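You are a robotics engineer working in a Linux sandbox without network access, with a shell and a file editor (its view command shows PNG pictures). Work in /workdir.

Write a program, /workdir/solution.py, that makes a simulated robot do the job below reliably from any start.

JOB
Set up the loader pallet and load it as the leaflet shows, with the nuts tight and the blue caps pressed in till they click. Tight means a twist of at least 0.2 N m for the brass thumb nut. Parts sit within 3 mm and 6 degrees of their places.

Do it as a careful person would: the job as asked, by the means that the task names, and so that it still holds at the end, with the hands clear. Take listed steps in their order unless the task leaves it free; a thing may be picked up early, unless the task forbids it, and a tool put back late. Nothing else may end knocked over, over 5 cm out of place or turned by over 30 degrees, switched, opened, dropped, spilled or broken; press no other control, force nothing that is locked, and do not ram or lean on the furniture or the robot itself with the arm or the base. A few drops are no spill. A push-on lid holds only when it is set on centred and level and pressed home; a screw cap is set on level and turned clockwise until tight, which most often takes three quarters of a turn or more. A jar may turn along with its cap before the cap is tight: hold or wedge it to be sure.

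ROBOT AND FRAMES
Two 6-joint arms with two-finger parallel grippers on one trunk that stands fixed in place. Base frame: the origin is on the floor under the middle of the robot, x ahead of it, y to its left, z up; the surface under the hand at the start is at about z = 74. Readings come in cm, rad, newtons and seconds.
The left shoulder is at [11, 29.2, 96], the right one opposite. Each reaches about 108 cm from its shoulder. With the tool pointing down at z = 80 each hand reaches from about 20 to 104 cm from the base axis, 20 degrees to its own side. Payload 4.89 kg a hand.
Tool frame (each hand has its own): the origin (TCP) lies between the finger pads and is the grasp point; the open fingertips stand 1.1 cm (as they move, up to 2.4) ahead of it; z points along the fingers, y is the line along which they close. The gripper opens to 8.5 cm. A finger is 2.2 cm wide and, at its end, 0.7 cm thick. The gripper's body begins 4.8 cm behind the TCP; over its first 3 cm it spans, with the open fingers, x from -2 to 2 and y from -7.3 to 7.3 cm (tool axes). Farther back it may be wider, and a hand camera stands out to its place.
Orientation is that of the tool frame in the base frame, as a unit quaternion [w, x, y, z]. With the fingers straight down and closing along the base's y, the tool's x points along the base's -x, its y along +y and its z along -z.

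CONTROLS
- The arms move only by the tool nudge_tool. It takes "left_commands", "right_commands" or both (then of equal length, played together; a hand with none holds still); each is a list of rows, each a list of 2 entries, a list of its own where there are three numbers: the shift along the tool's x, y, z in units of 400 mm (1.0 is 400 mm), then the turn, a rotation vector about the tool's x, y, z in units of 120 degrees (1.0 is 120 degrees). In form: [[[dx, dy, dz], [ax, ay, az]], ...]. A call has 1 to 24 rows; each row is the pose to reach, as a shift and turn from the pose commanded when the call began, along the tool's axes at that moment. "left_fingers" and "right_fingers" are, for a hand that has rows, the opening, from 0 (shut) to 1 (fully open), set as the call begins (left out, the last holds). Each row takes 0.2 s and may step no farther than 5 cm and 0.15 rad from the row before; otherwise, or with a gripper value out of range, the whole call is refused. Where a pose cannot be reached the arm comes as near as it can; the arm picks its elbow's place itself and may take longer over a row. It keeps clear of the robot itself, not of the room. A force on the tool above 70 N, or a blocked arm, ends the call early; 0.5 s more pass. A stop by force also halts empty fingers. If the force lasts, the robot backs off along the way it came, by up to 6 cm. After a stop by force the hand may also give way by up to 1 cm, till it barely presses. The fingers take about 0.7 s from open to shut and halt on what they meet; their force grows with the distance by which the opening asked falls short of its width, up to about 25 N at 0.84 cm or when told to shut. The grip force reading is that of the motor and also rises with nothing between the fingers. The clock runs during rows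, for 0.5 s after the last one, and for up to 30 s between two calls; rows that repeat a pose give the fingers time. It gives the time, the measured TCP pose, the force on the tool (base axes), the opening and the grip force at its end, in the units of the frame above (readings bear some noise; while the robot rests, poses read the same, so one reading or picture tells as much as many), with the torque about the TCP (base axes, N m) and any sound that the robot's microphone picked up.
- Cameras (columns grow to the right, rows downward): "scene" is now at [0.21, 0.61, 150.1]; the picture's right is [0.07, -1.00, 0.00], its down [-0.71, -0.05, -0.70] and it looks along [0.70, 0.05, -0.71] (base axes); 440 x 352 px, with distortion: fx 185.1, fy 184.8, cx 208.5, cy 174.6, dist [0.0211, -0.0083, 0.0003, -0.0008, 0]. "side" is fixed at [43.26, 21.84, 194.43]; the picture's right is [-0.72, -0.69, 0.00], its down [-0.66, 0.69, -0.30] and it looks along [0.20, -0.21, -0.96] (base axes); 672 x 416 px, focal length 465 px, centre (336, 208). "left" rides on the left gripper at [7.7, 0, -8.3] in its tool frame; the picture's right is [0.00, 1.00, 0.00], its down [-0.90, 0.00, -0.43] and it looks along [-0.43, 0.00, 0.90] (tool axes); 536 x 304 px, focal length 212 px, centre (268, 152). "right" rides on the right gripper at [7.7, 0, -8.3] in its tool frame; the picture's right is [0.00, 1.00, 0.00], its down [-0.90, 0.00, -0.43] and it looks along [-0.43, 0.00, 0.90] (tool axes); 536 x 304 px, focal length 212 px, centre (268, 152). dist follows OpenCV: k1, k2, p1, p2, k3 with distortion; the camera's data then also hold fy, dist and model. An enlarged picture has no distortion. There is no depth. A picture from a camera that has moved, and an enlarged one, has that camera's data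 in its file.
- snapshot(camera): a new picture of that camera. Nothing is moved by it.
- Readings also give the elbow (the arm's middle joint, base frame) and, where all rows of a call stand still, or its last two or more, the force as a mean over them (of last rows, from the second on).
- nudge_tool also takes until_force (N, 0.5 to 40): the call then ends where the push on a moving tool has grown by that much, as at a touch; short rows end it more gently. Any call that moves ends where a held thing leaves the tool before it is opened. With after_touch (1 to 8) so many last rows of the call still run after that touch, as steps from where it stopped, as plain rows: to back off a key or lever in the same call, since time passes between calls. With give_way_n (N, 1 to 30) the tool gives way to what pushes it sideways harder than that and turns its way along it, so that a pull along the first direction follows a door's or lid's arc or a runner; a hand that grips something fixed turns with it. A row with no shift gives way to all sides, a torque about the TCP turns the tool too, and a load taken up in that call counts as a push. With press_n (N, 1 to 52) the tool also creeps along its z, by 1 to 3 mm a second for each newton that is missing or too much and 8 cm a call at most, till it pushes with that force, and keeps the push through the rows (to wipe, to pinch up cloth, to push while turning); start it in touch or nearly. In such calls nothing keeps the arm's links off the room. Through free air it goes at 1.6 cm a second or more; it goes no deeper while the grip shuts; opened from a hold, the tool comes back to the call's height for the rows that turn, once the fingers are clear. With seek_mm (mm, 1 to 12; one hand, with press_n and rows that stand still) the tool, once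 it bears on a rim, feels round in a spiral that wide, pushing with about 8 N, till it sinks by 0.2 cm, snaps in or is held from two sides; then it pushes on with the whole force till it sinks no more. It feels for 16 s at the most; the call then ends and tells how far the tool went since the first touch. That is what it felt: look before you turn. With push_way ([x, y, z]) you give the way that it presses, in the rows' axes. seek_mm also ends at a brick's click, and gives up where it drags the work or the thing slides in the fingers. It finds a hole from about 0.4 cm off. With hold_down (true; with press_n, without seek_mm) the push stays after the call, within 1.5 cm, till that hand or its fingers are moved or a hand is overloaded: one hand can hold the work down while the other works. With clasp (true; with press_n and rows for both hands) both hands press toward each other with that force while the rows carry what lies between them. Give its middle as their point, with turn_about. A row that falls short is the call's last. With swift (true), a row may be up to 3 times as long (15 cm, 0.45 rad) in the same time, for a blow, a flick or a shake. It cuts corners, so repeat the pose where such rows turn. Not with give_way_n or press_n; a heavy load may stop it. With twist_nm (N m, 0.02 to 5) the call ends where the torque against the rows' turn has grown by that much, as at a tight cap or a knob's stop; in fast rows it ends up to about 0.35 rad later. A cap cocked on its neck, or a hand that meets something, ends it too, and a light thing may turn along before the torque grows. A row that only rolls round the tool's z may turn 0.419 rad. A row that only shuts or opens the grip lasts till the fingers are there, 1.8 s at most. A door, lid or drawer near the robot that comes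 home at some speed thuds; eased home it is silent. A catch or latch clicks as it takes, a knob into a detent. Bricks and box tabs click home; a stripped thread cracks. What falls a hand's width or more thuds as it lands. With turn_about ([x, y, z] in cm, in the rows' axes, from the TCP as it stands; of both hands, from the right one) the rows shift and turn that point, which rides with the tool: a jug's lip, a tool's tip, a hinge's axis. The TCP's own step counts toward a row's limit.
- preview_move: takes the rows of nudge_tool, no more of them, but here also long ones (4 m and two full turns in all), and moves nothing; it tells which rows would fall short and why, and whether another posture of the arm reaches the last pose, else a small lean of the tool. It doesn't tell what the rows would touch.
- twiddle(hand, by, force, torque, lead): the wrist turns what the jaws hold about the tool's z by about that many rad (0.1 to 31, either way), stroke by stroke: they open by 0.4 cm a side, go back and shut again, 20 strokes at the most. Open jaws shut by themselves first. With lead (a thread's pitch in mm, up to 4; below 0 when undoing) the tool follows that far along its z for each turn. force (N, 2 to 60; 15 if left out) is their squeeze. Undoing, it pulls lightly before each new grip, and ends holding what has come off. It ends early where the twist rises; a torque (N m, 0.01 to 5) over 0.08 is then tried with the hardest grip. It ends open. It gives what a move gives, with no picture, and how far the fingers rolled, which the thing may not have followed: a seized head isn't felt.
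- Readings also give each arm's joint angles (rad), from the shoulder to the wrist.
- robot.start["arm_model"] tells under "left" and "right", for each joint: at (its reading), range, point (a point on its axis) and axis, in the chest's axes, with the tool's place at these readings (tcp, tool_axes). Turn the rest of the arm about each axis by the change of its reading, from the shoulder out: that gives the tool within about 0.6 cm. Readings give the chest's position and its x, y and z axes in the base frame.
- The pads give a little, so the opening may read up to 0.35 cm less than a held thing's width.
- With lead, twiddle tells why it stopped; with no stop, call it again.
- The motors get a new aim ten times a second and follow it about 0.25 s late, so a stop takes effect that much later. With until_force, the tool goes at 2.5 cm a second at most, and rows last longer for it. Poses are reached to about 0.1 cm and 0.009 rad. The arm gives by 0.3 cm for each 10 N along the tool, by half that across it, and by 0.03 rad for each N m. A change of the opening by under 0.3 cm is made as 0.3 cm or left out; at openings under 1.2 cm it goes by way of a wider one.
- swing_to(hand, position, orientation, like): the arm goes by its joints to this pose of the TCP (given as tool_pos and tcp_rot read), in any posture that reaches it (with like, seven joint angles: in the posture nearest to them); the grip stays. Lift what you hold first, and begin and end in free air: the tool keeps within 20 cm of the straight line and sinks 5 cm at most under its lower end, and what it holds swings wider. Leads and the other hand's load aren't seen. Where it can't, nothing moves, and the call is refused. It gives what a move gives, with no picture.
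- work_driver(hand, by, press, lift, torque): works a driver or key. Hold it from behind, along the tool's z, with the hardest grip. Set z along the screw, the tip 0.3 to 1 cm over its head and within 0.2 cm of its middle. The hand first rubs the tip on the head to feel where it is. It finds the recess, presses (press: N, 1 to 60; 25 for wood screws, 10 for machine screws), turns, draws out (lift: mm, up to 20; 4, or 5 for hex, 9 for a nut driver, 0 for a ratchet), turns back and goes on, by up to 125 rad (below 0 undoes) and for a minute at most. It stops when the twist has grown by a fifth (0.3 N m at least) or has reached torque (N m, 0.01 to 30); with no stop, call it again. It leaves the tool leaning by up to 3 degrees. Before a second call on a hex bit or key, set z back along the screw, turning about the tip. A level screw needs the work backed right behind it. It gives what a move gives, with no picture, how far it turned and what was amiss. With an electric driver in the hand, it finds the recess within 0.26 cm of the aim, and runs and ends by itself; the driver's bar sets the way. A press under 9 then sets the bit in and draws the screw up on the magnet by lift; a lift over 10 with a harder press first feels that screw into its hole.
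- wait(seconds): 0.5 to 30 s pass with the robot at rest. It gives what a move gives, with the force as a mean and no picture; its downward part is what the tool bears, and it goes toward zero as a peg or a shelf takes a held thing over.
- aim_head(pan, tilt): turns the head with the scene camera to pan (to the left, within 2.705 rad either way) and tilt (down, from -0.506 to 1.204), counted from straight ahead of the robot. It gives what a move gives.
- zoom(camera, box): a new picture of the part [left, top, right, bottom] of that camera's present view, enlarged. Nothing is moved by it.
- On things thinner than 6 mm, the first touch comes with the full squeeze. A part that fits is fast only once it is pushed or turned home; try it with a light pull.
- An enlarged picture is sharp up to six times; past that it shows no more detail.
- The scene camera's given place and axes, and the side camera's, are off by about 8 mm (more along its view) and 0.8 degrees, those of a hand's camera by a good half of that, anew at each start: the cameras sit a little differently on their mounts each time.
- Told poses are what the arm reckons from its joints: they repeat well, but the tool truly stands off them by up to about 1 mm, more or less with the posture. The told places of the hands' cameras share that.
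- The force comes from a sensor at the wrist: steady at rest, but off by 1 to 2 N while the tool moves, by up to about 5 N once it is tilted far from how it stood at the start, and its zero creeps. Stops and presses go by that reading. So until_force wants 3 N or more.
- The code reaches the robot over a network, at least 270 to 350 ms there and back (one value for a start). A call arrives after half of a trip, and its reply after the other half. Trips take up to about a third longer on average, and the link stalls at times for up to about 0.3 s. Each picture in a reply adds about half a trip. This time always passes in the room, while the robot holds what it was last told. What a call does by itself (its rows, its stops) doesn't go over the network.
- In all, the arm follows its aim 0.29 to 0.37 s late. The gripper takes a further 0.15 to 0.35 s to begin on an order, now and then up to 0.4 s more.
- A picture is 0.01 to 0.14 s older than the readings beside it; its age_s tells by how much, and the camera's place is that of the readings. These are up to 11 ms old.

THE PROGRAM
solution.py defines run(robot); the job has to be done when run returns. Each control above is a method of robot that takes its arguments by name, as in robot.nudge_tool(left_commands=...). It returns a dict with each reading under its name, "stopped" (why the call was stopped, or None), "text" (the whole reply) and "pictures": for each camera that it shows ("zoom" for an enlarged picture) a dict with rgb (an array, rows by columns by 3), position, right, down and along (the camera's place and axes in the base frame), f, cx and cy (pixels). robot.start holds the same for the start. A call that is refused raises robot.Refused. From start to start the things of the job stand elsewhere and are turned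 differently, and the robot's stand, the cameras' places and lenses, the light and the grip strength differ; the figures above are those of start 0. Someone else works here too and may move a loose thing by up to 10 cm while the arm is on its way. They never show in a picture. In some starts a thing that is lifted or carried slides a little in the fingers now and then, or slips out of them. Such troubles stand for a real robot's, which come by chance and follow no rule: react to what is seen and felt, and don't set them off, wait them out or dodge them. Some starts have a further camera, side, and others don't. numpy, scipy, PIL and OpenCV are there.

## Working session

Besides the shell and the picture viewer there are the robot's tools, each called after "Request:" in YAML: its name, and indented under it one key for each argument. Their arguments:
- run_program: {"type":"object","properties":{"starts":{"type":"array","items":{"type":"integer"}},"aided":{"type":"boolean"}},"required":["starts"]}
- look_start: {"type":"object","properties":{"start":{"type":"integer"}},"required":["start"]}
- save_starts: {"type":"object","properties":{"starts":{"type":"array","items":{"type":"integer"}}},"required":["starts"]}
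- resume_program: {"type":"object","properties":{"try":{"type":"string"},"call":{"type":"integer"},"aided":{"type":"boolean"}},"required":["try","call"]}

Start 0 reads:
t: 0.0
left_tool_pos: [50.0, 44.87, 102.64]
left_tcp_rot: [-0.001, 0.0, 1.0, -0.001]
left_force: [0.0, 0.0, 0.0]
left_moment: [0.0, 0.0, 0.0]
left_width: 8.53
left_grasp_force: 0.1
left_joint angles: [-0.374, -0.129, 0.0, 1.993, 1.862, 1.571, -0.374]
left_elbow: [1.12, 39.31, 138.12]
right_tool_pos: [55.64, -6.81, 108.31]
right_tcp_rot: [0.0, 0.001, 1.0, 0.0]
right_force: [0.0, 0.0, 0.0]
right_moment: [0.0, 0.0, 0.0]
right_width: 8.53
right_grasp_force: 0.1
right_joint angles: [0.394, 0.248, 0.0, 1.442, 1.689, 1.571, 0.396]
right_elbow: [15.38, -37.29, 137.22]
chest position: [-0.0, -0.0, 95.99]
chest axes: [[1.0, 0.0, 0.0], [0.0, 1.0, 0.0], [0.0, 0.0, 1.0]]
head pan, tilt: [0.068, 0.792]
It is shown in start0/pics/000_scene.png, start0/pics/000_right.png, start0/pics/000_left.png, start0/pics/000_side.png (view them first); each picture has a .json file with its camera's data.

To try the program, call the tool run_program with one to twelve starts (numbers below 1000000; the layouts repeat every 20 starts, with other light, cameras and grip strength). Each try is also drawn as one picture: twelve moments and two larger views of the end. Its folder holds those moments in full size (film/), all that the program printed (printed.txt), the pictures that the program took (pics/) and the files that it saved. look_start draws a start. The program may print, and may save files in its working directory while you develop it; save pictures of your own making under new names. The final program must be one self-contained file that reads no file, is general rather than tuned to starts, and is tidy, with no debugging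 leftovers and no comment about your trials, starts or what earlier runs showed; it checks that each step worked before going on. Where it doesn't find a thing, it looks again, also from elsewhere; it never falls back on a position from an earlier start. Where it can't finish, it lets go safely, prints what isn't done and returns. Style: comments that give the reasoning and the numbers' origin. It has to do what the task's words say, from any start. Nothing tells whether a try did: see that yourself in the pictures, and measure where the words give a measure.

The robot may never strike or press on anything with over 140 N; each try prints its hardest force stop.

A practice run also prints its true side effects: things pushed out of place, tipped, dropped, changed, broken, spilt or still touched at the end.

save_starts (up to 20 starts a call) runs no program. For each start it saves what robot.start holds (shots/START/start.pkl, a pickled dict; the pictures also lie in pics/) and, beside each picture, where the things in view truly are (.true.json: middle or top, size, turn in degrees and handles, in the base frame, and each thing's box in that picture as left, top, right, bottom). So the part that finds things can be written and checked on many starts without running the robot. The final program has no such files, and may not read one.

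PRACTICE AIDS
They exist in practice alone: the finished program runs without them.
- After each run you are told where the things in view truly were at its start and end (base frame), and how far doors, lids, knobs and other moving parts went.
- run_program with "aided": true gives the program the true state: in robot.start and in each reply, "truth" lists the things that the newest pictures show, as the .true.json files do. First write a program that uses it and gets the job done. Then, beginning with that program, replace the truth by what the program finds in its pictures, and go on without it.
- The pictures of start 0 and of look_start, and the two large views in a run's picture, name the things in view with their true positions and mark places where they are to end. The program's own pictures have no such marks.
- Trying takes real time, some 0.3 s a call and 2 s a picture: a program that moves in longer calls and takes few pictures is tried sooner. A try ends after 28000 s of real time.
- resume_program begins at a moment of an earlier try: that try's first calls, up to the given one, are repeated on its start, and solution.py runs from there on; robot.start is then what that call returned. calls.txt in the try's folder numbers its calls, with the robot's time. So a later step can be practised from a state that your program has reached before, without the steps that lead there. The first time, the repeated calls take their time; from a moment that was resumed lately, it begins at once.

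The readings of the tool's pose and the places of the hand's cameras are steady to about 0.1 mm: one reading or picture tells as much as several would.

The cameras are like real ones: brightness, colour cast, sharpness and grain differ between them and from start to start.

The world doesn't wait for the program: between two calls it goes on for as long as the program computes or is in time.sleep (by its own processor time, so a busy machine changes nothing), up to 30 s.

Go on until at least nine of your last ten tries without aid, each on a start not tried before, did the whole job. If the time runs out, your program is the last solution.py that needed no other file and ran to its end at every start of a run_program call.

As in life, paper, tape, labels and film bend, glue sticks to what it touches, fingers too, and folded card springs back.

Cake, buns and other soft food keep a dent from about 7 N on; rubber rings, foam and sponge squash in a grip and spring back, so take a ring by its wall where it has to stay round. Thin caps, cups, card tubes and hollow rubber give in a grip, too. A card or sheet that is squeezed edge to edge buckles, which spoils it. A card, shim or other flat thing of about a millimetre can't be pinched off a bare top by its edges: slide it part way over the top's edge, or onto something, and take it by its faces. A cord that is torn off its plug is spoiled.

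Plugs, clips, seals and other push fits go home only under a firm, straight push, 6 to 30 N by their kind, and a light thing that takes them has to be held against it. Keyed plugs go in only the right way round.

```bash
cd /workdir; ls -laR . | head -50; cat start0/pics/*.json; nproc; free -g; python3 --version
```

```text
.:
total 16
drwxr-xr-x  4 agent agent 4096 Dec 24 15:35 .
drwxr-xr-x 22 root  root  4096 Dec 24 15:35 ..
drwxr-xr-x  2 agent agent 4096 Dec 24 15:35 pics
drwxr-xr-x  3 agent agent 4096 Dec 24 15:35 start0

./pics:
total 8
drwxr-xr-x 2 agent agent 4096 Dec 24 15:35 .
drwxr-xr-x 4 agent agent 4096 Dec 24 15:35 ..

./start0:
total 12
drwxr-xr-x 3 agent agent 4096 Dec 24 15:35 .
drwxr-xr-x 4 agent agent 4096 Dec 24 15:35 ..
drwxr-xr-x 2 agent agent 4096 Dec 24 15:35 pics

./start0/pics:
total 1140
drwxr-xr-x 2 agent agent   4096 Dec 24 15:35 .
drwxr-xr-x 3 agent agent   4096 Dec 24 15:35 ..
-rw-r--r-- 1 agent agent    194 Jan  1  1970 000_left.json
-rw-r--r-- 1 agent agent 223173 Jan  1  1970 000_left.png
-rw-r--r-- 1 agent agent    192 Jan  1  1970 000_right.json
-rw-r--r-- 1 agent agent 236089 Jan  1  1970 000_right.png
-rw-r--r-- 1 agent agent    270 Jan  1  1970 000_scene.json
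-rw-r--r-- 1 agent agent 212993 Jan  1  1970 000_scene.png
-rw-r--r-- 1 agent agent    197 Jan  1  1970 000_side.json
-rw-r--r-- 1 agent agent 462394 Jan  1  1970 000_side.png
{"position": [42.3, 44.84, 110.92], "right": [-0.0006, 1.0, -0.0013], "down": [0.9032, 0.0011, 0.4293], "along": [0.4293, -0.0009, -0.9032], "f": 212.0, "cx": 268.0, "cy": 152.0, "age_s": 0.029}{"position": [47.93, -6.81, 116.61], "right": [0.0028, 1.0, -0.0], "down": [0.9029, -0.0025, 0.4298], "along": [0.4298, -0.0012, -0.9029], "f": 212.0, "cx": 268.0, "cy": 152.0, "age_s": 0.025}{"position": [0.21, 0.61, 150.1], "right": [0.0688, -0.9976, 0.0], "down": [-0.7103, -0.049, -0.7022], "along": [0.7005, 0.0483, -0.712], "f": 185.1, "cx": 208.5, "cy": 174.6, "fy": 184.8, "dist": [0.0211, -0.0083, 0.0003, -0.0008, 0], "model": "radial", "age_s": 0.016}{"position": [43.26, 21.84, 194.43], "right": [-0.7211, -0.6929, 0.0], "down": [-0.6619, 0.6888, -0.2955], "along": [0.2048, -0.2131, -0.9553], "f": 464.7, "cx": 336.0, "cy": 208.0, "age_s": 0.033}2
               total        used        free      shared  buff/cache   available
Mem:               3           0           3           0           0           3
Swap:              0           0           0
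Python 3.13.15
```

View /workdir/start0/pics/000_scene.png

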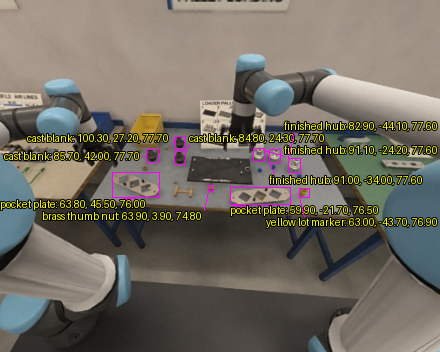

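View /workdir/start0/pics/000_right.png

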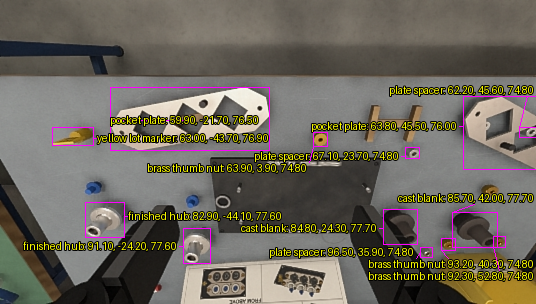

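View /workdir/start0/pics/000_left.png

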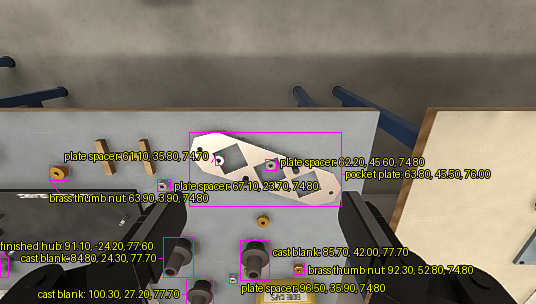

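View /workdir/start0/pics/000_side.png

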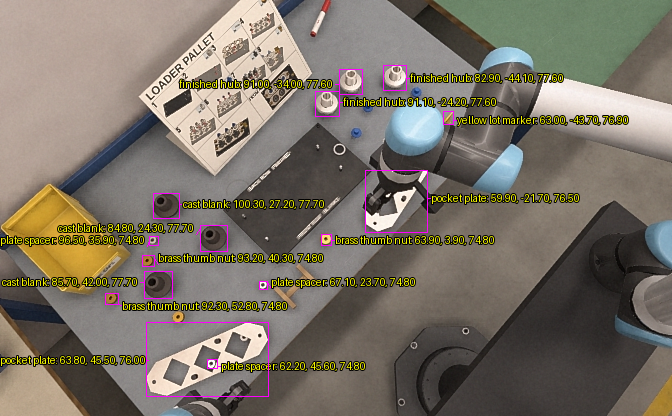

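Request:
save_starts:
  starts: [0,1,2,3,4,5,6,7,8,9,10,11,12,13,14,15,16,17,18,19]

```text
shots/0: start.pkl, pics/000_scene.true.json, pics/000_right.true.json, pics/000_left.true.json, pics/000_side.true.json
shots/1: start.pkl, pics/000_scene.true.json, pics/000_right.true.json, pics/000_left.true.json, pics/000_side.true.json
shots/2: start.pkl, pics/000_scene.true.json, pics/000_right.true.json, pics/000_left.true.json, pics/000_side.true.json
shots/3: start.pkl, pics/000_scene.true.json, pics/000_right.true.json, pics/000_left.true.json, pics/000_side.true.json
shots/4: start.pkl, pics/000_scene.true.json, pics/000_right.true.json, pics/000_left.true.json, pics/000_side.true.json
shots/5: start.pkl, pics/000_scene.true.json, pics/000_right.true.json, pics/000_left.true.json, pics/000_side.true.json
shots/6: start.pkl, pics/000_scene.true.json, pics/000_right.true.json, pics/000_left.true.json, pics/000_side.true.json
shots/7: start.pkl, pics/000_scene.true.json, pics/000_right.true.json, pics/000_left.true.json, pics/000_side.true.json
shots/8: start.pkl, pics/000_scene.true.json, pics/000_right.true.json, pics/000_left.true.json, pics/000_side.true.json
shots/9: start.pkl, pics/000_scene.true.json, pics/000_right.true.json, pics/000_left.true.json, pics/000_side.true.json
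shots/10: start.pkl, pics/000_scene.true.json, pics/000_right.true.json, pics/000_left.true.json, pics/000_side.true.json
shots/11: start.pkl, pics/000_scene.true.json, pics/000_right.true.json, pics/000_left.true.json, pics/000_side.true.json
shots/12: start.pkl, pics/000_scene.true.json, pics/000_right.true.json, pics/000_left.true.json, pics/000_side.true.json
shots/13: start.pkl, pics/000_scene.true.json, pics/000_right.true.json, pics/000_left.true.json, pics/000_side.true.json
shots/14: start.pkl, pics/000_scene.true.json, pics/000_right.true.json, pics/000_left.true.json, pics/000_side.true.json
shots/15: start.pkl, pics/000_scene.true.json, pics/000_right.true.json, pics/000_left.true.json, pics/000_side.true.json
shots/16: start.pkl, pics/000_scene.true.json, pics/000_right.true.json, pics/000_left.true.json, pics/000_side.true.json
shots/17: start.pkl, pics/000_scene.true.json, pics/000_right.true.json, pics/000_left.true.json, pics/000_side.true.json
shots/18: start.pkl, pics/000_scene.true.json, pics/000_right.true.json, pics/000_left.true.json, pics/000_side.true.json
shots/19: start.pkl, pics/000_scene.true.json, pics/000_right.true.json, pics/000_left.true.json, pics/000_side.true.json
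```

```bash
cd /workdir; ls -la shots/0 shots/0/pics; cat shots/0/pics/000_scene.true.json; echo; cat shots/0/pics/000_side.true.json; python3 -c "
import pickle
d=pickle.load(open('shots/0/start.pkl','rb'))
for k,v in d.items():
    if k=='pictures':
        for c,p in v.items():
            print(c,{a:(b.shape if a=='rgb' else b) for a,b in p.items()})
    else: print(k,repr(v))
"; pip list 2>/dev/null
```

```text
shots/0:
total 2248
drwxr-xr-x  3 agent agent    4096 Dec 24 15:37 .
drwxr-xr-x 22 agent agent    4096 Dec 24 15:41 ..
drwxr-xr-x  2 agent agent    4096 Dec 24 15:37 pics
-rw-r--r--  1 agent agent 2286118 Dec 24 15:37 start.pkl

shots/0/pics:
total 1128
drwxr-xr-x 2 agent agent   4096 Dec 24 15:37 .
drwxr-xr-x 3 agent agent   4096 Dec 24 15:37 ..
-rw-r--r-- 1 agent agent    194 Jan  1  1970 000_left.json
-rw-r--r-- 1 agent agent 216694 Jan  1  1970 000_left.png
-rw-r--r-- 1 agent agent   2491 Jan  1  1970 000_left.true.json
-rw-r--r-- 1 agent agent    192 Jan  1  1970 000_right.json
-rw-r--r-- 1 agent agent 225624 Jan  1  1970 000_right.png
-rw-r--r-- 1 agent agent   2550 Jan  1  1970 000_right.true.json
-rw-r--r-- 1 agent agent    270 Jan  1  1970 000_scene.json
-rw-r--r-- 1 agent agent 207056 Jan  1  1970 000_scene.png
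-rw-r--r-- 1 agent agent   2468 Jan  1  1970 000_scene.true.json
-rw-r--r-- 1 agent agent    197 Jan  1  1970 000_side.json
-rw-r--r-- 1 agent agent 456062 Jan  1  1970 000_side.png
-rw-r--r-- 1 agent agent   2608 Jan  1  1970 000_side.true.json
{"time_s": 0.0, "things": [{"name": "plate spacer", "centre": [62.2, 45.6, 74.8], "size": [2.0, 2.0, 1.5], "yaw": 7.0, "tilt": 0, "foot_top_z": [74.0, 75.5]}, {"name": "plate spacer", "centre": [67.1, 23.7, 74.8], "size": [2.0, 2.0, 1.5], "yaw": 174.0, "tilt": 0, "foot_top_z": [74.0, 75.5]}, {"name": "plate spacer", "centre": [96.5, 35.9, 74.8], "size": [2.0, 2.0, 1.5], "yaw": 52.0, "tilt": 0, "foot_top_z": [74.0, 75.5]}, {"name": "plate spacer", "centre": [61.1, 35.8, 74.7], "size": [2.0, 2.0, 1.5], "yaw": 92.0, "tilt": 0, "foot_top_z": [74.0, 75.5]}, {"name": "pocket plate", "centre": [63.8, 45.5, 76.0], "size": [30.6, 8.4, 2.3], "yaw": -113.0, "tilt": 4, "foot_top_z": [73.9, 78.2], "box": [112, 172, 159, 197]}, {"name": "pocket plate", "centre": [59.9, -21.7, 76.5], "size": [30.6, 8.4, 2.3], "yaw": -80.0, "tilt": 0, "foot_top_z": [75.4, 77.7], "box": [230, 187, 290, 204]}, {"name": "cast blank", "centre": [84.8, 24.3, 77.7], "size": [6.7, 6.7, 7.3], "yaw": -99.0, "tilt": 0, "foot_top_z": [74.0, 81.3], "box": [174, 151, 185, 164]}, {"name": "finished hub", "centre": [91.1, -24.2, 77.6], "size": [6.6, 6.6, 7.2], "yaw": -26.0, "tilt": 0, "foot_top_z": [74.0, 81.2], "box": [253, 148, 264, 161]}, {"name": "cast blank", "centre": [100.3, 27.2, 77.7], "size": [6.7, 6.7, 7.3], "yaw": -14.0, "tilt": 0, "foot_top_z": [74.0, 81.3], "box": [175, 136, 185, 148]}, {"name": "finished hub", "centre": [91.0, -34.0, 77.6], "size": [6.6, 6.6, 7.2], "yaw": 81.0, "tilt": 0, "foot_top_z": [74.0, 81.2], "box": [269, 149, 280, 162]}, {"name": "cast blank",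 "centre": [85.7, 42.0, 77.7], "size": [6.7, 6.7, 7.3], "yaw": -91.0, "tilt": 0, "foot_top_z": [74.0, 81.3], "box": [146, 149, 158, 162]}, {"name": "finished hub", "centre": [82.9, -44.1, 77.6], "size": [6.6, 6.6, 7.2], "yaw": 92.0, "tilt": 0, "foot_top_z": [74.0, 81.2], "box": [288, 158, 300, 172]}, {"name": "yellow lot marker", "centre": [63.0, -43.7, 76.9], "size": [4.0, 2.4, 5.8], "yaw": 95.0, "tilt": 0, "foot_top_z": [74.0, 79.8], "box": [299, 188, 309, 197]}, {"name": "brass thumb nut", "centre": [93.2, 40.3, 74.8], "size": [2.7, 2.7, 1.6], "yaw": -87.0, "tilt": 0, "foot_top_z": [74.0, 75.6]}, {"name": "brass thumb nut", "centre": [63.9, 3.9, 74.8], "size": [2.7, 2.7, 1.6], "yaw": 88.0, "tilt": 0, "foot_top_z": [74.0, 75.6], "box": [208, 185, 213, 191]}, {"name": "brass thumb nut", "centre": [92.3, 52.8, 74.8], "size": [2.7, 2.7, 1.6], "yaw": 81.0, "tilt": 0, "foot_top_z": [74.0, 75.6]}]}
{"time_s": 0.0, "things": [{"name": "plate spacer", "centre": [62.2, 45.6, 74.8], "size": [2.0, 2.0, 1.5], "yaw": 7.0, "tilt": 0, "foot_top_z": [74.0, 75.5], "box": [207, 359, 217, 368]}, {"name": "plate spacer", "centre": [67.1, 23.7, 74.8], "size": [2.0, 2.0, 1.5], "yaw": 174.0, "tilt": 0, "foot_top_z": [74.0, 75.5], "box": [259, 281, 267, 289]}, {"name": "plate spacer", "centre": [96.5, 35.9, 74.8], "size": [2.0, 2.0, 1.5], "yaw": 52.0, "tilt": 0, "foot_top_z": [74.0, 75.5], "box": [149, 236, 158, 245]}, {"name": "plate spacer", "centre": [61.1, 35.8, 74.7], "size": [2.0, 2.0, 1.5], "yaw": 92.0, "tilt": 0, "foot_top_z": [74.0, 75.5]}, {"name": "pocket plate", "centre": [63.8, 45.5, 76.0], "size": [30.6, 8.4, 2.3], "yaw": -113.0, "tilt": 4, "foot_top_z": [73.9, 78.2], "box": [146, 322, 268, 396]}, {"name": "pocket plate", "centre": [59.9, -21.7, 76.5], "size": [30.6, 8.4, 2.3],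 "yaw": -80.0, "tilt": 0, "foot_top_z": [75.4, 77.7], "box": [365, 170, 427, 232]}, {"name": "cast blank", "centre": [84.8, 24.3, 77.7], "size": [6.7, 6.7, 7.3], "yaw": -99.0, "tilt": 0, "foot_top_z": [74.0, 81.3], "box": [200, 225, 227, 251]}, {"name": "finished hub", "centre": [91.1, -24.2, 77.6], "size": [6.6, 6.6, 7.2], "yaw": -26.0, "tilt": 0, "foot_top_z": [74.0, 81.2], "box": [315, 91, 339, 116]}, {"name": "cast blank", "centre": [100.3, 27.2, 77.7], "size": [6.7, 6.7, 7.3], "yaw": -14.0, "tilt": 0, "foot_top_z": [74.0, 81.3], "box": [153, 193, 179, 218]}, {"name": "finished hub", "centre": [91.0, -34.0, 77.6], "size": [6.6, 6.6, 7.2], "yaw": 81.0, "tilt": 0, "foot_top_z": [74.0, 81.2], "box": [339, 69, 362, 94]}, {"name": "cast blank", "centre": [85.7, 42.0, 77.7], "size": [6.7, 6.7, 7.3], "yaw": -91.0, "tilt": 0, "foot_top_z": [74.0, 81.3], "box": [144, 271, 172, 298]}, {"name": "finished hub", "centre": [82.9, -44.1, 77.6], "size": [6.6, 6.6, 7.2], "yaw": 92.0, "tilt": 0, "foot_top_z": [74.0, 81.2], "box": [383, 65, 406, 90]}, {"name": "yellow lot marker", "centre": [63.0, -43.7, 76.9], "size": [4.0, 2.4, 5.8], "yaw": 95.0, "tilt": 0, "foot_top_z": [74.0, 79.8], "box": [443, 111, 453, 124]}, {"name": "brass thumb nut", "centre": [93.2, 40.3, 74.8], "size": [2.7, 2.7, 1.6], "yaw": -87.0, "tilt": 0, "foot_top_z": [74.0, 75.6], "box": [142, 255, 154, 266]}, {"name": "brass thumb nut", "centre": [63.9, 3.9, 74.8], "size": [2.7, 2.7, 1.6], "yaw": 88.0, "tilt": 0, "foot_top_z": [74.0, 75.6], "box": [321, 234, 331, 245]}, {"name": "brass thumb nut", "centre": [92.3, 52.8, 74.8], "size": [2.7, 2.7, 1.6], "yaw": 81.0, "tilt": 0, "foot_top_z": [74.0, 75.6], "box": [105, 293, 118, 304]}]}stopped None
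text 't: 0.0\nleft_tool_pos: [50.0, 44.87, 102.64]\nleft_tcp_rot: [-0.001, 0.0, 1.0, -0.001]\nleft_force: [0.0, 0.0, 0.0]\nleft_moment: [0.0, 0.0, 0.0]\nleft_width: 8.53\nleft_grasp_force: 0.1\nleft_joint angles: [-0.374, -0.129, 0.0, 1.993, 1.862, 1.571, -0.374]\nleft_elbow: [1.12, 39.31, 138.12]\nright_tool_pos: [55.64, -6.81, 108.31]\nright_tcp_rot: [0.0, 0.001, 1.0, 0.0]\nright_force: [0.0, 0.0, 0.0]\nright_moment: [0.0, 0.0, 0.0]\nright_width: 8.53\nright_grasp_force: 0.1\nright_joint angles: [0.394, 0.248, 0.0, 1.442, 1.689, 1.571, 0.396]\nright_elbow: [15.38, -37.29, 137.22]\nchest position: [-0.0, -0.0, 95.99]\nchest axes: [[1.0, 0.0, 0.0], [0.0, 1.0, 0.0], [0.0, 0.0, 1.0]]\nhead pan, tilt: [0.068, 0.792]'
t 0.0
left_tool_pos [50.0, 44.87, 102.64]
left_tcp_rot [-0.001, 0.0, 1.0, -0.001]
left_force [0.0, 0.0, 0.0]
left_moment [0.0, 0.0, 0.0]
left_width 8.53
left_grasp_force 0.1
left_joint angles [-0.374, -0.129, 0.0, 1.993, 1.862, 1.571, -0.374]
left_elbow [1.12, 39.31, 138.12]
right_tool_pos [55.64, -6.81, 108.31]
right_tcp_rot [0.0, 0.001, 1.0, 0.0]
right_force [0.0, 0.0, 0.0]
right_moment [0.0, 0.0, 0.0]
right_width 8.53
right_grasp_force 0.1
right_joint angles [0.394, 0.248, 0.0, 1.442, 1.689, 1.571, 0.396]
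right_elbow [15.38, -37.29, 137.22]
chest position [-0.0, -0.0, 95.99]
chest axes [[1.0, 0.0, 0.0], [0.0, 1.0, 0.0], [0.0, 0.0, 1.0]]
head pan, tilt [0.068, 0.792]
scene {'position': array([  0.21,   0.61, 150.1 ]), 'right': array([ 0.0688, -0.9976,  0.    ]), 'down': array([-0.7103, -0.049 , -0.7022]), 'along': array([ 0.7005,  0.0483, -0.712 ]), 'f': 185.1, 'cx': 208.5, 'cy': 174.6, 'fy': 184.8, 'dist': array([ 0.0211, -0.0083,  0.0003, -0.0008,  0.    ]), 'model': 'radial', 'age_s': 0.016, 'rgb': (352, 440, 3)}
right {'position': array([ 47.93,  -6.81, 116.61]), 'right': array([ 0.0028,  1.    , -0.    ]), 'down': array([ 0.9029, -0.0025,  0.4298]), 'along': array([ 0.4298, -0.0012, -0.9029]), 'f': 212.0, 'cx': 268.0, 'cy': 152.0, 'age_s': 0.025, 'rgb': (304, 536, 3)}
left {'position': array([ 42.3 ,  44.84, 110.92]), 'right': array([-6.0e-04,  1.0e+00, -1.3e-03]), 'down': array([0.9032, 0.0011, 0.4293]), 'along': array([ 4.293e-01, -9.000e-04, -9.032e-01]), 'f': 212.0, 'cx': 268.0, 'cy': 152.0, 'age_s': 0.029, 'rgb': (304, 536, 3)}
side {'position': array([ 43.26,  21.84, 194.43]), 'right': array([-0.7211, -0.6929,  0.    ]), 'down': array([-0.6619,  0.6888, -0.2955]), 'along': array([ 0.2048, -0.2131, -0.9553]), 'f': 464.7, 'cx': 336.0, 'cy': 208.0, 'age_s': 0.033, 'rgb': (416, 672, 3)}
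arm_model {'left': {'at': [-0.37437, -0.13003, 0.0, 1.99317, 1.86209, 1.57027, -0.3735], 'range': [[-2.96706, 2.96706], [-1.65806, 1.95477], [0.0, 0.0], [0.03491, 2.86234], [-1.15192, 4.76475], [-2.96706, 2.96706], [-3.05433, 3.05433]], 'point': [[6.0, 42.0, 0.0], [11.05, 29.16, 0.0], [11.05, 29.16, 0.0], [1.13, 39.33, 42.14], [36.07, 53.06, 30.84], [40.71, 41.24, 30.84], [50.01, 44.89, 20.83]], 'axis': [[0.0, 0.0, -1.0], [-0.3657, 0.9307, 0.0], [0.0, 0.0, 0.0], [-0.3657, 0.9307, 0.0], [0.3657, -0.9307, 0.0], [0.9307, 0.3657, -0.0012], [0.0009, 0.001, 1.0]], 'slides': [False, False, False, False, False, False, False], 'tcp': [50.0, 44.87, 6.62], 'tool_axes': [[-1.0, -0.0009, 0.0009], [-0.0009, 1.0, -0.001], [-0.0009, -0.001, -1.0]]}, 'right': {'at': [0.39444, 0.24801, 0.0, 1.44217, 1.69, 1.57027, 0.39671], 'range': [[-2.96706, 2.96706], [-1.65806, 1.95477], [0.0, 0.0], [0.03491, 2.86234], [-1.15192, 4.76475], [-2.96706, 2.96706], [-3.05433, 3.05433]], 'point': [[6.0, -42.0, 0.0], [0.7, -29.26, 0.0], [0.7, -29.26, 0.0], [15.37, -37.34, 41.2], [51.3, -22.39, 36.52], [46.42, -10.66, 36.52], [55.65, -6.82, 26.52]], 'axis': [[0.0, 0.0, 1.0], [-0.3843, 0.9232, 0.0], [0.0, 0.0, 0.0], [-0.3843, 0.9232, 0.0], [0.3843, -0.9232, 0.0], [-0.9232, -0.3843, 0.0004], [-0.0005, 0.0004, -1.0]], 'slides': [False, False, False, False, False, False, False], 'tcp': [55.64, -6.81, 12.32], 'tool_axes': [[-1.0, 0.0023, 0.0005], [0.0023, 1.0, 0.0004], [-0.0005, 0.0004, -1.0]]}}
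```

```bash
cd /workdir; python3 -c "
import pickle, json, numpy as np
from PIL import Image
ims=[]
for s in range(20):
    d=pickle.load(open(f'shots/{s}/start.pkl','rb'))
    P=d['pictures'] if 'pictures' in d else None
    print(s, list(P.keys()), d['left_tool_pos'], d['right_tool_pos'], d['head pan, tilt'], d['chest position'], P['scene']['position'], P['scene']['f'],P['scene']['rgb'].shape, P['left']['f'],P['right']['f'],P['left']['rgb'].shape, P['left'].get('dist'))
    ims.append(P['scene']['rgb'])
W=440;H=352
for k in range(2):
  m=Image.new('RGB',(W*4,H*3))
  for i in range(10):
    m.paste(Image.fromarray(ims[k*10+i]),((i%4)*W,(i//4)*H))
  m.save(f'/tmp/m{k}.png')
"; python3 -c "import cv2, scipy, numpy; print(cv2.__version__, scipy.__version__, numpy.__version__)"; python3 -c "import matplotlib"; python3 -c "import sklearn"; python3 -c "import torch"
```

```text
0 ['scene', 'right', 'left', 'side'] [50.0, 44.87, 102.64] [55.64, -6.81, 108.31] [0.068, 0.792] [-0.0, -0.0, 95.99] [  0.21   0.61 150.1 ] 185.1 (352, 440, 3) 212.0 212.0 (304, 536, 3) None
1 ['scene', 'right', 'left', 'side'] [58.78, 42.97, 101.82] [54.42, -13.46, 109.76] [-0.052, 0.888] [-0.02, 0.01, 95.98] [ -0.34  -0.43 149.28] 184.9 (352, 440, 3) 212.0 212.0 (304, 536, 3) None
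2 ['scene', 'right', 'left', 'side'] [51.65, 39.05, 105.53] [55.8, -5.57, 103.59] [-0.01, 0.838] [0.02, 0.03, 95.99] [-2.0000e-02 -1.0000e-01  1.4971e+02] 218.5 (352, 440, 3) 212.0 212.0 (304, 536, 3) None
3 ['scene', 'right', 'left', 'side'] [55.29, 37.0, 106.9] [60.55, -23.74, 103.87] [-0.054, 0.962] [0.01, 0.01, 96.01] [ -0.8   -0.42 148.7 ] 186.9 (352, 440, 3) 212.0 212.0 (304, 536, 3) None
4 ['scene', 'right', 'left', 'side'] [70.09, 35.56, 99.94] [53.33, -17.28, 106.24] [-0.073, 0.902] [-0.02, 0.01, 96.0] [ -0.44  -0.6  149.16] 189.2 (352, 440, 3) 212.0 212.0 (304, 536, 3) None
5 ['scene', 'right', 'left', 'side'] [58.52, 40.78, 106.0] [54.67, -12.25, 105.13] [-0.038, 0.646] [-0.01, 0.0, 96.0] [  0.91  -0.37 151.44] 205.7 (352, 440, 3) 212.0 212.0 (304, 536, 3) None
6 ['scene', 'right', 'left', 'side'] [53.55, 35.22, 104.35] [54.73, -12.04, 108.61] [-0.054, 0.799] [0.01, 0.0, 95.99] [  0.19  -0.48 150.04] 177.7 (352, 440, 3) 212.0 212.0 (304, 536, 3) None
7 ['scene', 'right', 'left', 'side'] [52.29, 20.26, 107.0] [61.9, -22.79, 107.14] [-0.098, 0.892] [-0.0, -0.01, 95.99] [ -0.38  -0.8  149.26] 190.8 (352, 440, 3) 212.0 212.0 (304, 536, 3) None
8 ['scene', 'right', 'left', 'side'] [66.1, 27.23, 104.6] [52.83, -18.71, 100.48] [-0.066, 0.803] [-0.0, -0.01, 96.01] [  0.16  -0.58 150.01] 179.9 (352, 440, 3) 212.0 212.0 (304, 536, 3) None
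9 ['scene', 'right', 'left', 'side'] [54.67, 27.86, 102.22] [51.16, -22.87, 106.59] [-0.154, 0.929] [0.01, 0.01, 96.01] [ -0.68  -1.23 148.95] 178.6 (352, 440, 3) 212.0 212.0 (304, 536, 3) None
10 ['scene', 'right', 'left', 'side'] [58.87, 30.2, 104.66] [66.0, -24.85, 108.85] [-0.079, 0.866] [0.02, 0.0, 96.01] [ -0.22  -0.66 149.46] 211.9 (352, 440, 3) 212.0 212.0 (304, 536, 3) None
11 ['scene', 'right', 'left', 'side'] [52.44, 27.89, 101.63] [52.8, -18.9, 100.32] [-0.005, 0.885] [-0.02, 0.01, 96.0] [-3.1000e-01 -4.0000e-02  1.4931e+02] 237.3 (352, 440, 3) 212.0 212.0 (304, 536, 3) None
12 ['scene', 'right', 'left', 'side'] [60.99, 38.75, 100.42] [53.41, -16.93, 103.07] [-0.051, 0.766] [0.01, 0.02, 95.98] [  0.36  -0.46 150.34] 231.2 (352, 440, 3) 212.0 212.0 (304, 536, 3) None
13 ['scene', 'right', 'left', 'side'] [53.25, 31.82, 108.36] [55.81, -5.27, 104.56] [0.0, 0.871] [-0.01, -0.01, 96.01] [ -0.22  -0.   149.42] 194.7 (352, 440, 3) 212.0 212.0 (304, 536, 3) None
14 ['scene', 'right', 'left', 'side'] [49.49, 46.17, 101.47] [55.67, -6.7, 103.61] [0.061, 0.915] [-0.0, -0.01, 96.02] [ -0.51   0.5  149.06] 214.2 (352, 440, 3) 212.0 212.0 (304, 536, 3) None
15 ['scene', 'right', 'left', 'side'] [53.26, 37.06, 103.25] [60.3, -19.71, 105.17] [-0.133, 0.813] [-0.01, 0.01, 96.0] [ 4.0000e-02 -1.1500e+00  1.4991e+02] 216.5 (352, 440, 3) 212.0 212.0 (304, 536, 3) None
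16 ['scene', 'right', 'left', 'side'] [62.42, 23.34, 100.35] [68.85, -24.89, 101.26] [-0.199, 0.953] [0.0, 0.01, 95.99] [ -0.9   -1.55 148.76] 220.1 (352, 440, 3) 212.0 212.0 (304, 536, 3) None
17 ['scene', 'right', 'left', 'side'] [50.41, 24.48, 107.73] [54.24, -14.12, 109.98] [-0.066, 0.843] [-0.0, -0.01, 96.01] [-7.0000e-02 -5.7000e-01  1.4966e+02] 180.0 (352, 440, 3) 212.0 212.0 (304, 536, 3) None
18 ['scene', 'right', 'left', 'side'] [58.22, 49.23, 99.33] [55.44, -8.13, 109.65] [0.054, 0.871] [-0.01, 0.01, 96.0] [ -0.24   0.46 149.42] 194.1 (352, 440, 3) 212.0 212.0 (304, 536, 3) None
19 ['scene', 'right', 'left', 'side'] [52.65, 40.65, 107.54] [55.35, -8.72, 105.76] [-0.035, 0.867] [-0.0, -0.0, 96.0] [ -0.2   -0.29 149.46] 209.7 (352, 440, 3) 212.0 212.0 (304, 536, 3) None
4.12.0 1.16.1 2.3.5Traceback (most recent call last):
  File "<string>", line 1, in <module>
    import matplotlib
ModuleNotFoundError: No module named 'matplotlib'
Traceback (most recent call last):
  File "<string>", line 1, in <module>
    import sklearn
ModuleNotFoundError: No module named 'sklearn'
Traceback (most recent call last):
  File "<string>", line 1, in <module>
    import torch
ModuleNotFoundError: No module named 'torch'
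```

View /tmp/m0.png

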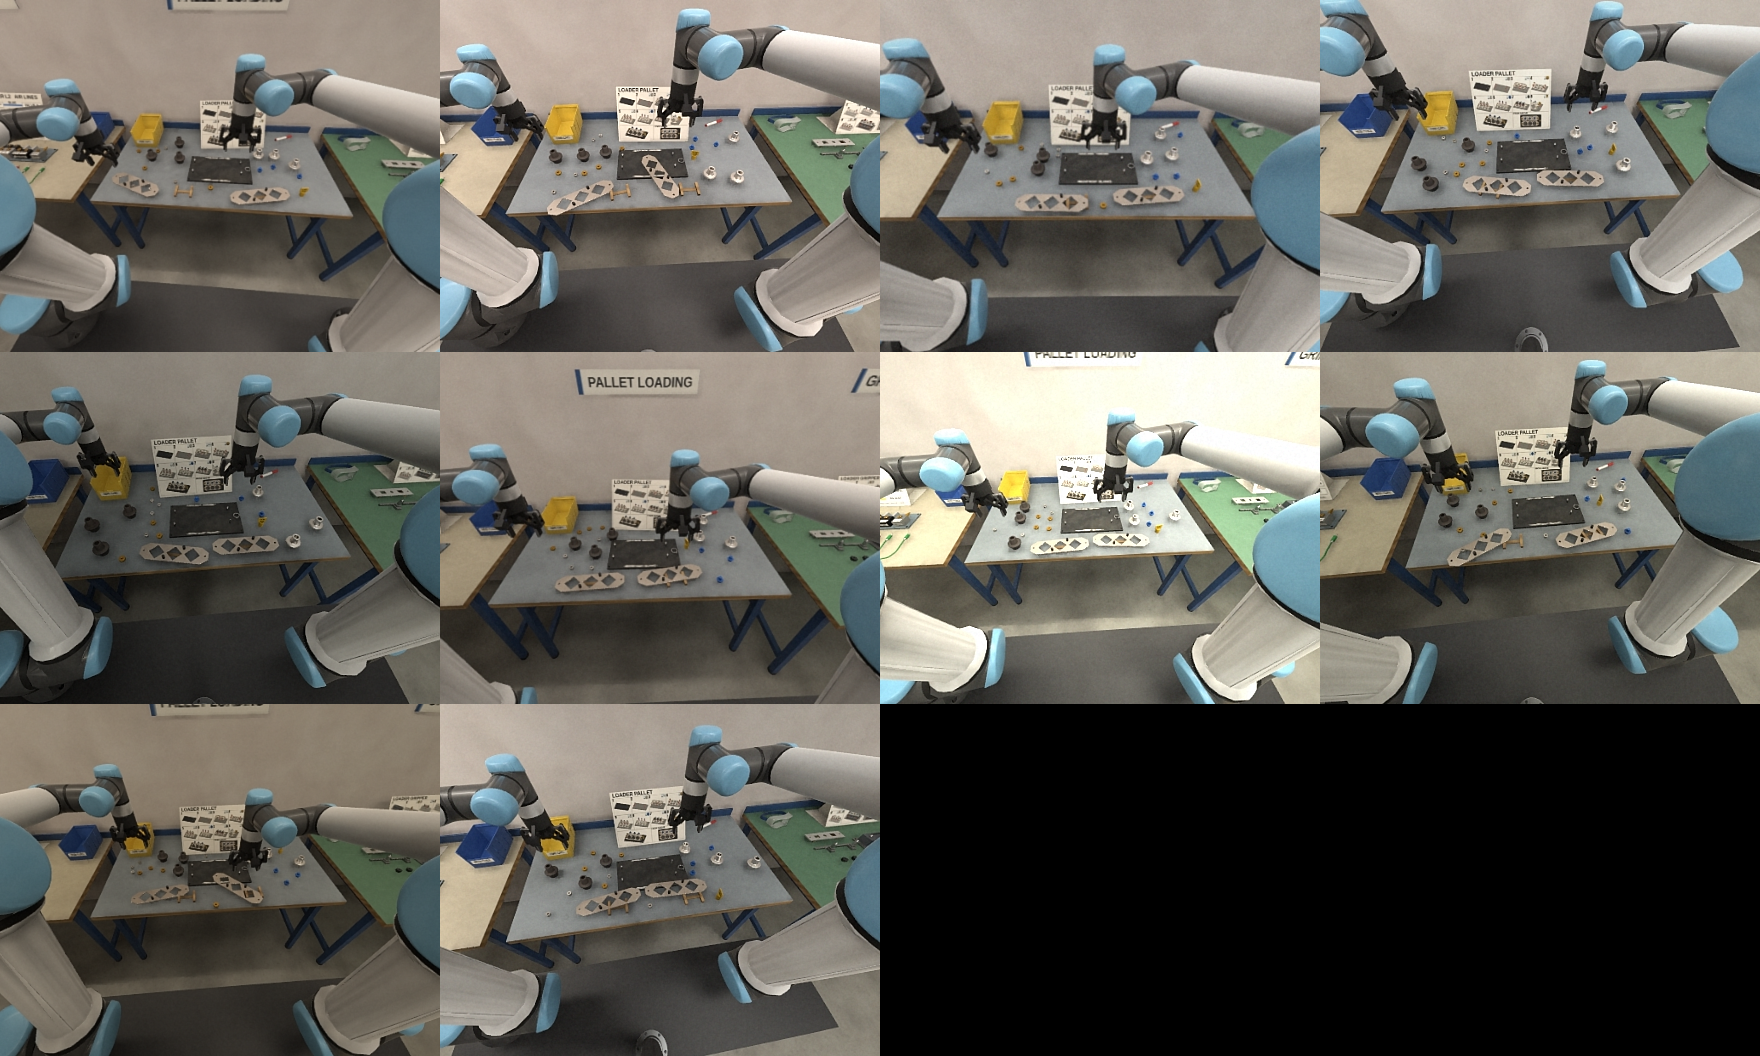

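```bash
cd /workdir; python3 -c "
import pickle, json, numpy as np
from PIL import Image, ImageDraw
ims=[]
for s in range(20):
    d=pickle.load(open(f'shots/{s}/start.pkl','rb'))
    P=d['pictures'] if 'pictures' in d else None
    ims.append(P['side']['rgb'])
    print(s,P['side']['position'],P['side']['f'],P['side']['rgb'].shape)
W=672;H=416
for k in range(4):
  m=Image.new('RGB',(W*2,H*3))
  for i in range(5):
    m.paste(Image.fromarray(ims[k*5+i]),((i%2)*W,(i//2)*H))
    ImageDraw.Draw(m).text(((i%2)*W+5,(i//2)*H+5),str(k*5+i),fill=(255,0,0))
  m.save(f'/tmp/s{k}.png')
"
```

```text
0 [ 43.26  21.84 194.43] 464.7 (416, 672, 3)
1 [ 14.75  -0.77 228.1 ] 571.5 (416, 672, 3)
2 [ 36.29  -7.14 200.48] 537.6 (416, 672, 3)
3 [ 30.11   7.7  197.03] 475.8 (416, 672, 3)
4 [ 16.57  13.12 188.27] 514.2 (416, 672, 3)
5 [ 39.15  -0.46 186.9 ] 517.7 (416, 672, 3)
6 [ 13.74 -27.73 219.59] 571.5 (416, 672, 3)
7 [ 18.95 -41.22 228.3 ] 571.5 (416, 672, 3)
8 [ 39.88 -17.73 192.52] 571.5 (416, 672, 3)
9 [ 77.26 -33.76 190.23] 411.9 (416, 672, 3)
10 [ 89.16  93.85 181.49] 514.1 (416, 672, 3)
11 [ 81.31  63.25 170.76] 395.0 (416, 672, 3)
12 [ 24.51 -20.53 231.25] 571.5 (416, 672, 3)
13 [ 40.71 -18.37 194.9 ] 490.5 (416, 672, 3)
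14 [ 87.7   14.21 220.98] 571.5 (416, 672, 3)
15 [ 97.77  73.21 152.69] 419.0 (416, 672, 3)
16 [ 16.7    6.35 191.42] 502.7 (416, 672, 3)
17 [101.17 -11.68 188.19] 506.4 (416, 672, 3)
18 [ 64.74   6.19 194.06] 456.4 (416, 672, 3)
19 [ 80.25  21.53 192.67] 457.5 (416, 672, 3)
```

View /tmp/s0.png

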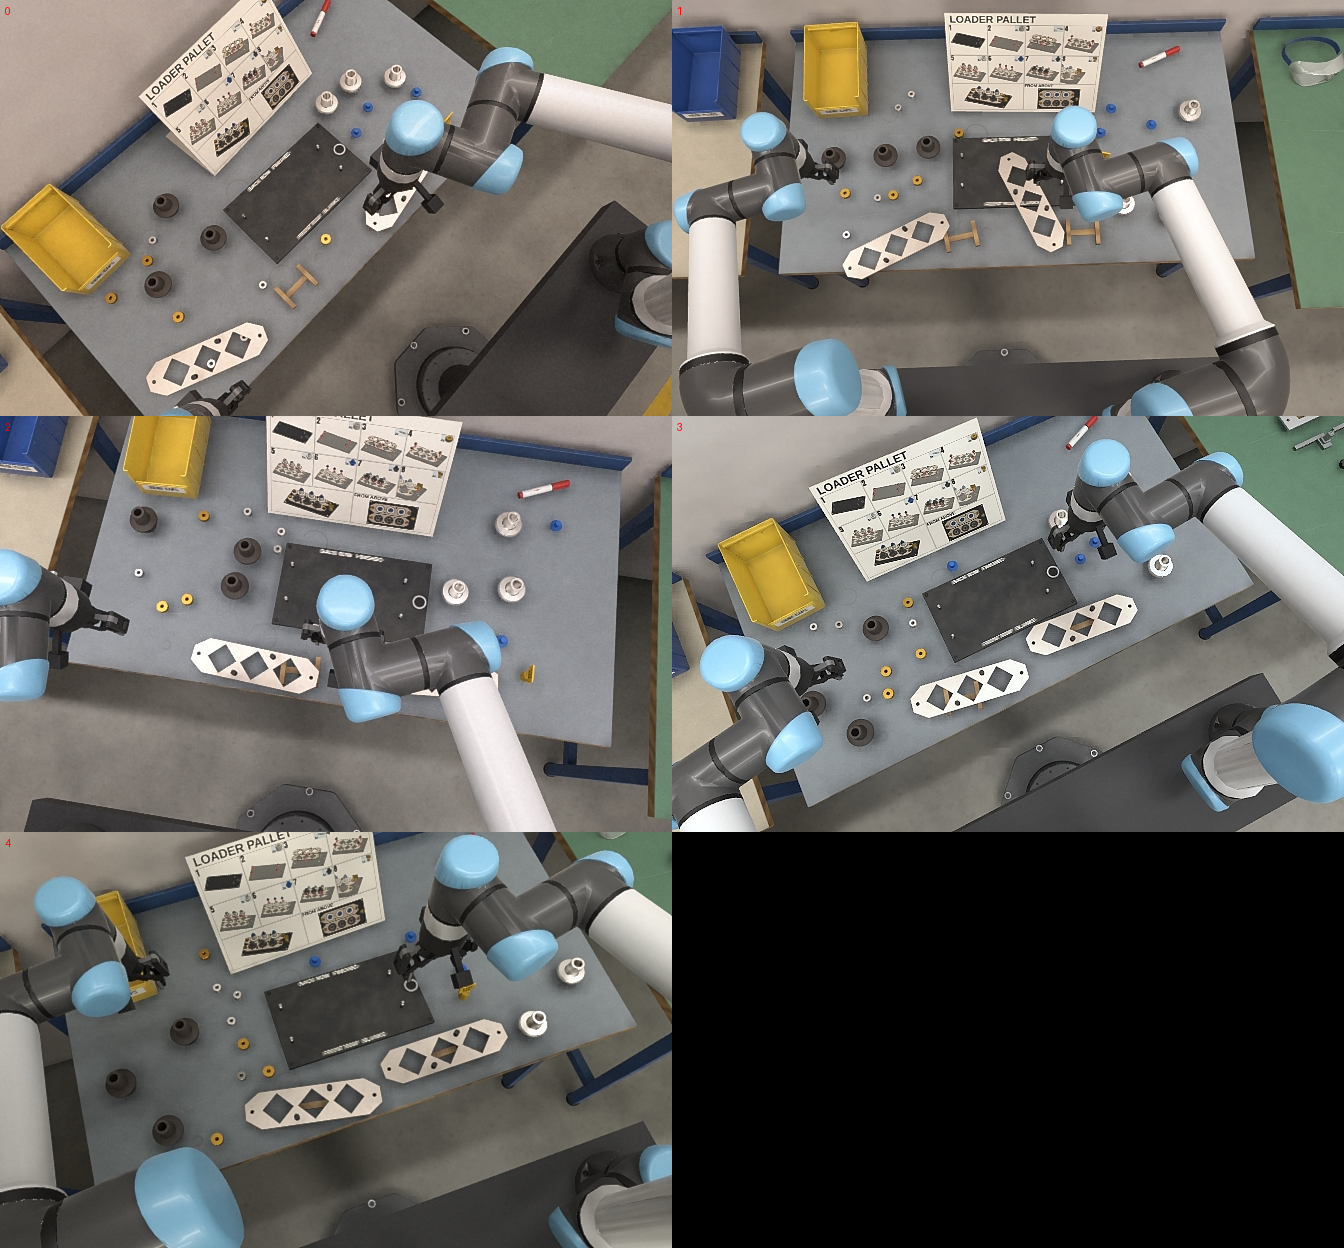

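```bash
mkdir -p /workdir/dev; cd /workdir; cat > dev/base.py <<'EOF'
import numpy as np, cv2, pickle, math
from scipy.spatial.transform import Rotation as Rot
from PIL import Image

def q2R(q):
    return Rot.from_quat([q[1], q[2], q[3], q[0]]).as_matrix()
def R2q(R):
    x,y,z,w = Rot.from_matrix(R).as_quat(); return [float(w),float(x),float(y),float(z)]
DOWN = np.diag([-1.0, 1.0, -1.0])
def Rz(a): return Rot.from_euler('z', a, degrees=True).as_matrix()
def Ry(a): return Rot.from_euler('y', a, degrees=True).as_matrix()
def Rx(a): return Rot.from_euler('x', a, degrees=True).as_matrix()

class Bot:
    def __init__(s, robot):
        s.r = robot; s.last = robot.start; s.n=0
    def pose(s, h):
        return np.array(s.last[h+'_tool_pos'], float), q2R(s.last[h+'_tcp_rot'])
    def rows(s, h, p, R, step=4.0, rstep=0.12):
        p0, R0 = s.pose(h)
        d = R0.T @ (np.array(p, float) - p0); rv = Rot.from_matrix(R0.T @ R).as_rotvec()
        n = max(1, int(math.ceil(max(np.linalg.norm(d)/step, np.linalg.norm(rv)/rstep))))
        return [[list(map(float,d*k/n/40)), list(map(float,rv*k/n/(2*np.pi/3)))] for k in range(1, n+1)]
    def move(s, h, p, R, fingers=None, step=4.0, **kw):
        while True:
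            rows = s.rows(h, p, R, step)
            a = {h+'_commands': rows[:24]}
            if fingers is not None: a[h+'_fingers'] = fingers
            s.last = s.r.nudge_tool(**a, **kw)
            if len(rows) <= 24 or s.last['stopped']: break
        print('move', h, np.round(p,2), '->', s.last[h+'_tool_pos'], s.last['stopped'], s.last[h+'_force'], s.last[h+'_width'], list(s.last.get('pictures',{})))
        return s.last
    def save(s, name, pic):
        Image.fromarray(pic['rgb']).save(name+'.png')
        pickle.dump(pic, open(name+'.pkl','wb'))
    def zoom(s, cam, box, name):
        r = s.r.zoom(camera=cam, box=[int(b) for b in box]); p = r['pictures']['zoom']
        print(name, p['rgb'].shape, {k:v for k,v in p.items() if k!='rgb'})
        s.save(name, p); return p
    def snap(s, cam, name):
        r = s.r.snapshot(camera=cam); p = r['pictures'][cam]
        s.save(name, p); return p
EOF
cat dev/base.py > solution.py; cat >> solution.py <<'EOF'

def run(robot):
    b = Bot(robot)
    r = b.move('right', [78, -3, 108], Ry(-35) @ DOWN)
    print(r['text']); print(r.keys())
    b.snap('right', 'leaf')
    b.zoom('right', [134, 0, 402, 152], 'z1')
    b.zoom('right', [134, 76, 402, 228], 'z2')
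    r = robot.zoom(camera='right', box=[200, 50, 290, 140]); print(r['text']); print(r.keys()); print(r['pictures']['zoom']['rgb'].shape)
    r = robot.zoom(camera='right', box=[200, 50, 290, 80]); print(r['pictures']['zoom']['rgb'].shape)
    r = robot.zoom(camera='right', box=[200, 50, 230, 140]); print(r['pictures']['zoom']['rgb'].shape)
    r = robot.zoom(camera='scene', box=[160, 100, 280, 200]); print(r['pictures']['zoom']['rgb'].shape, r['t'])
    r = robot.zoom(camera='scene', box=[0, 0, 440, 352]); print(r['pictures']['zoom']['rgb'].shape, r['t'])
    r = robot.zoom(camera='right', box=[0, 0, 536, 304]); print(r['pictures']['zoom']['rgb'].shape, r['t'])
EOF
```

```text
(no output)
```

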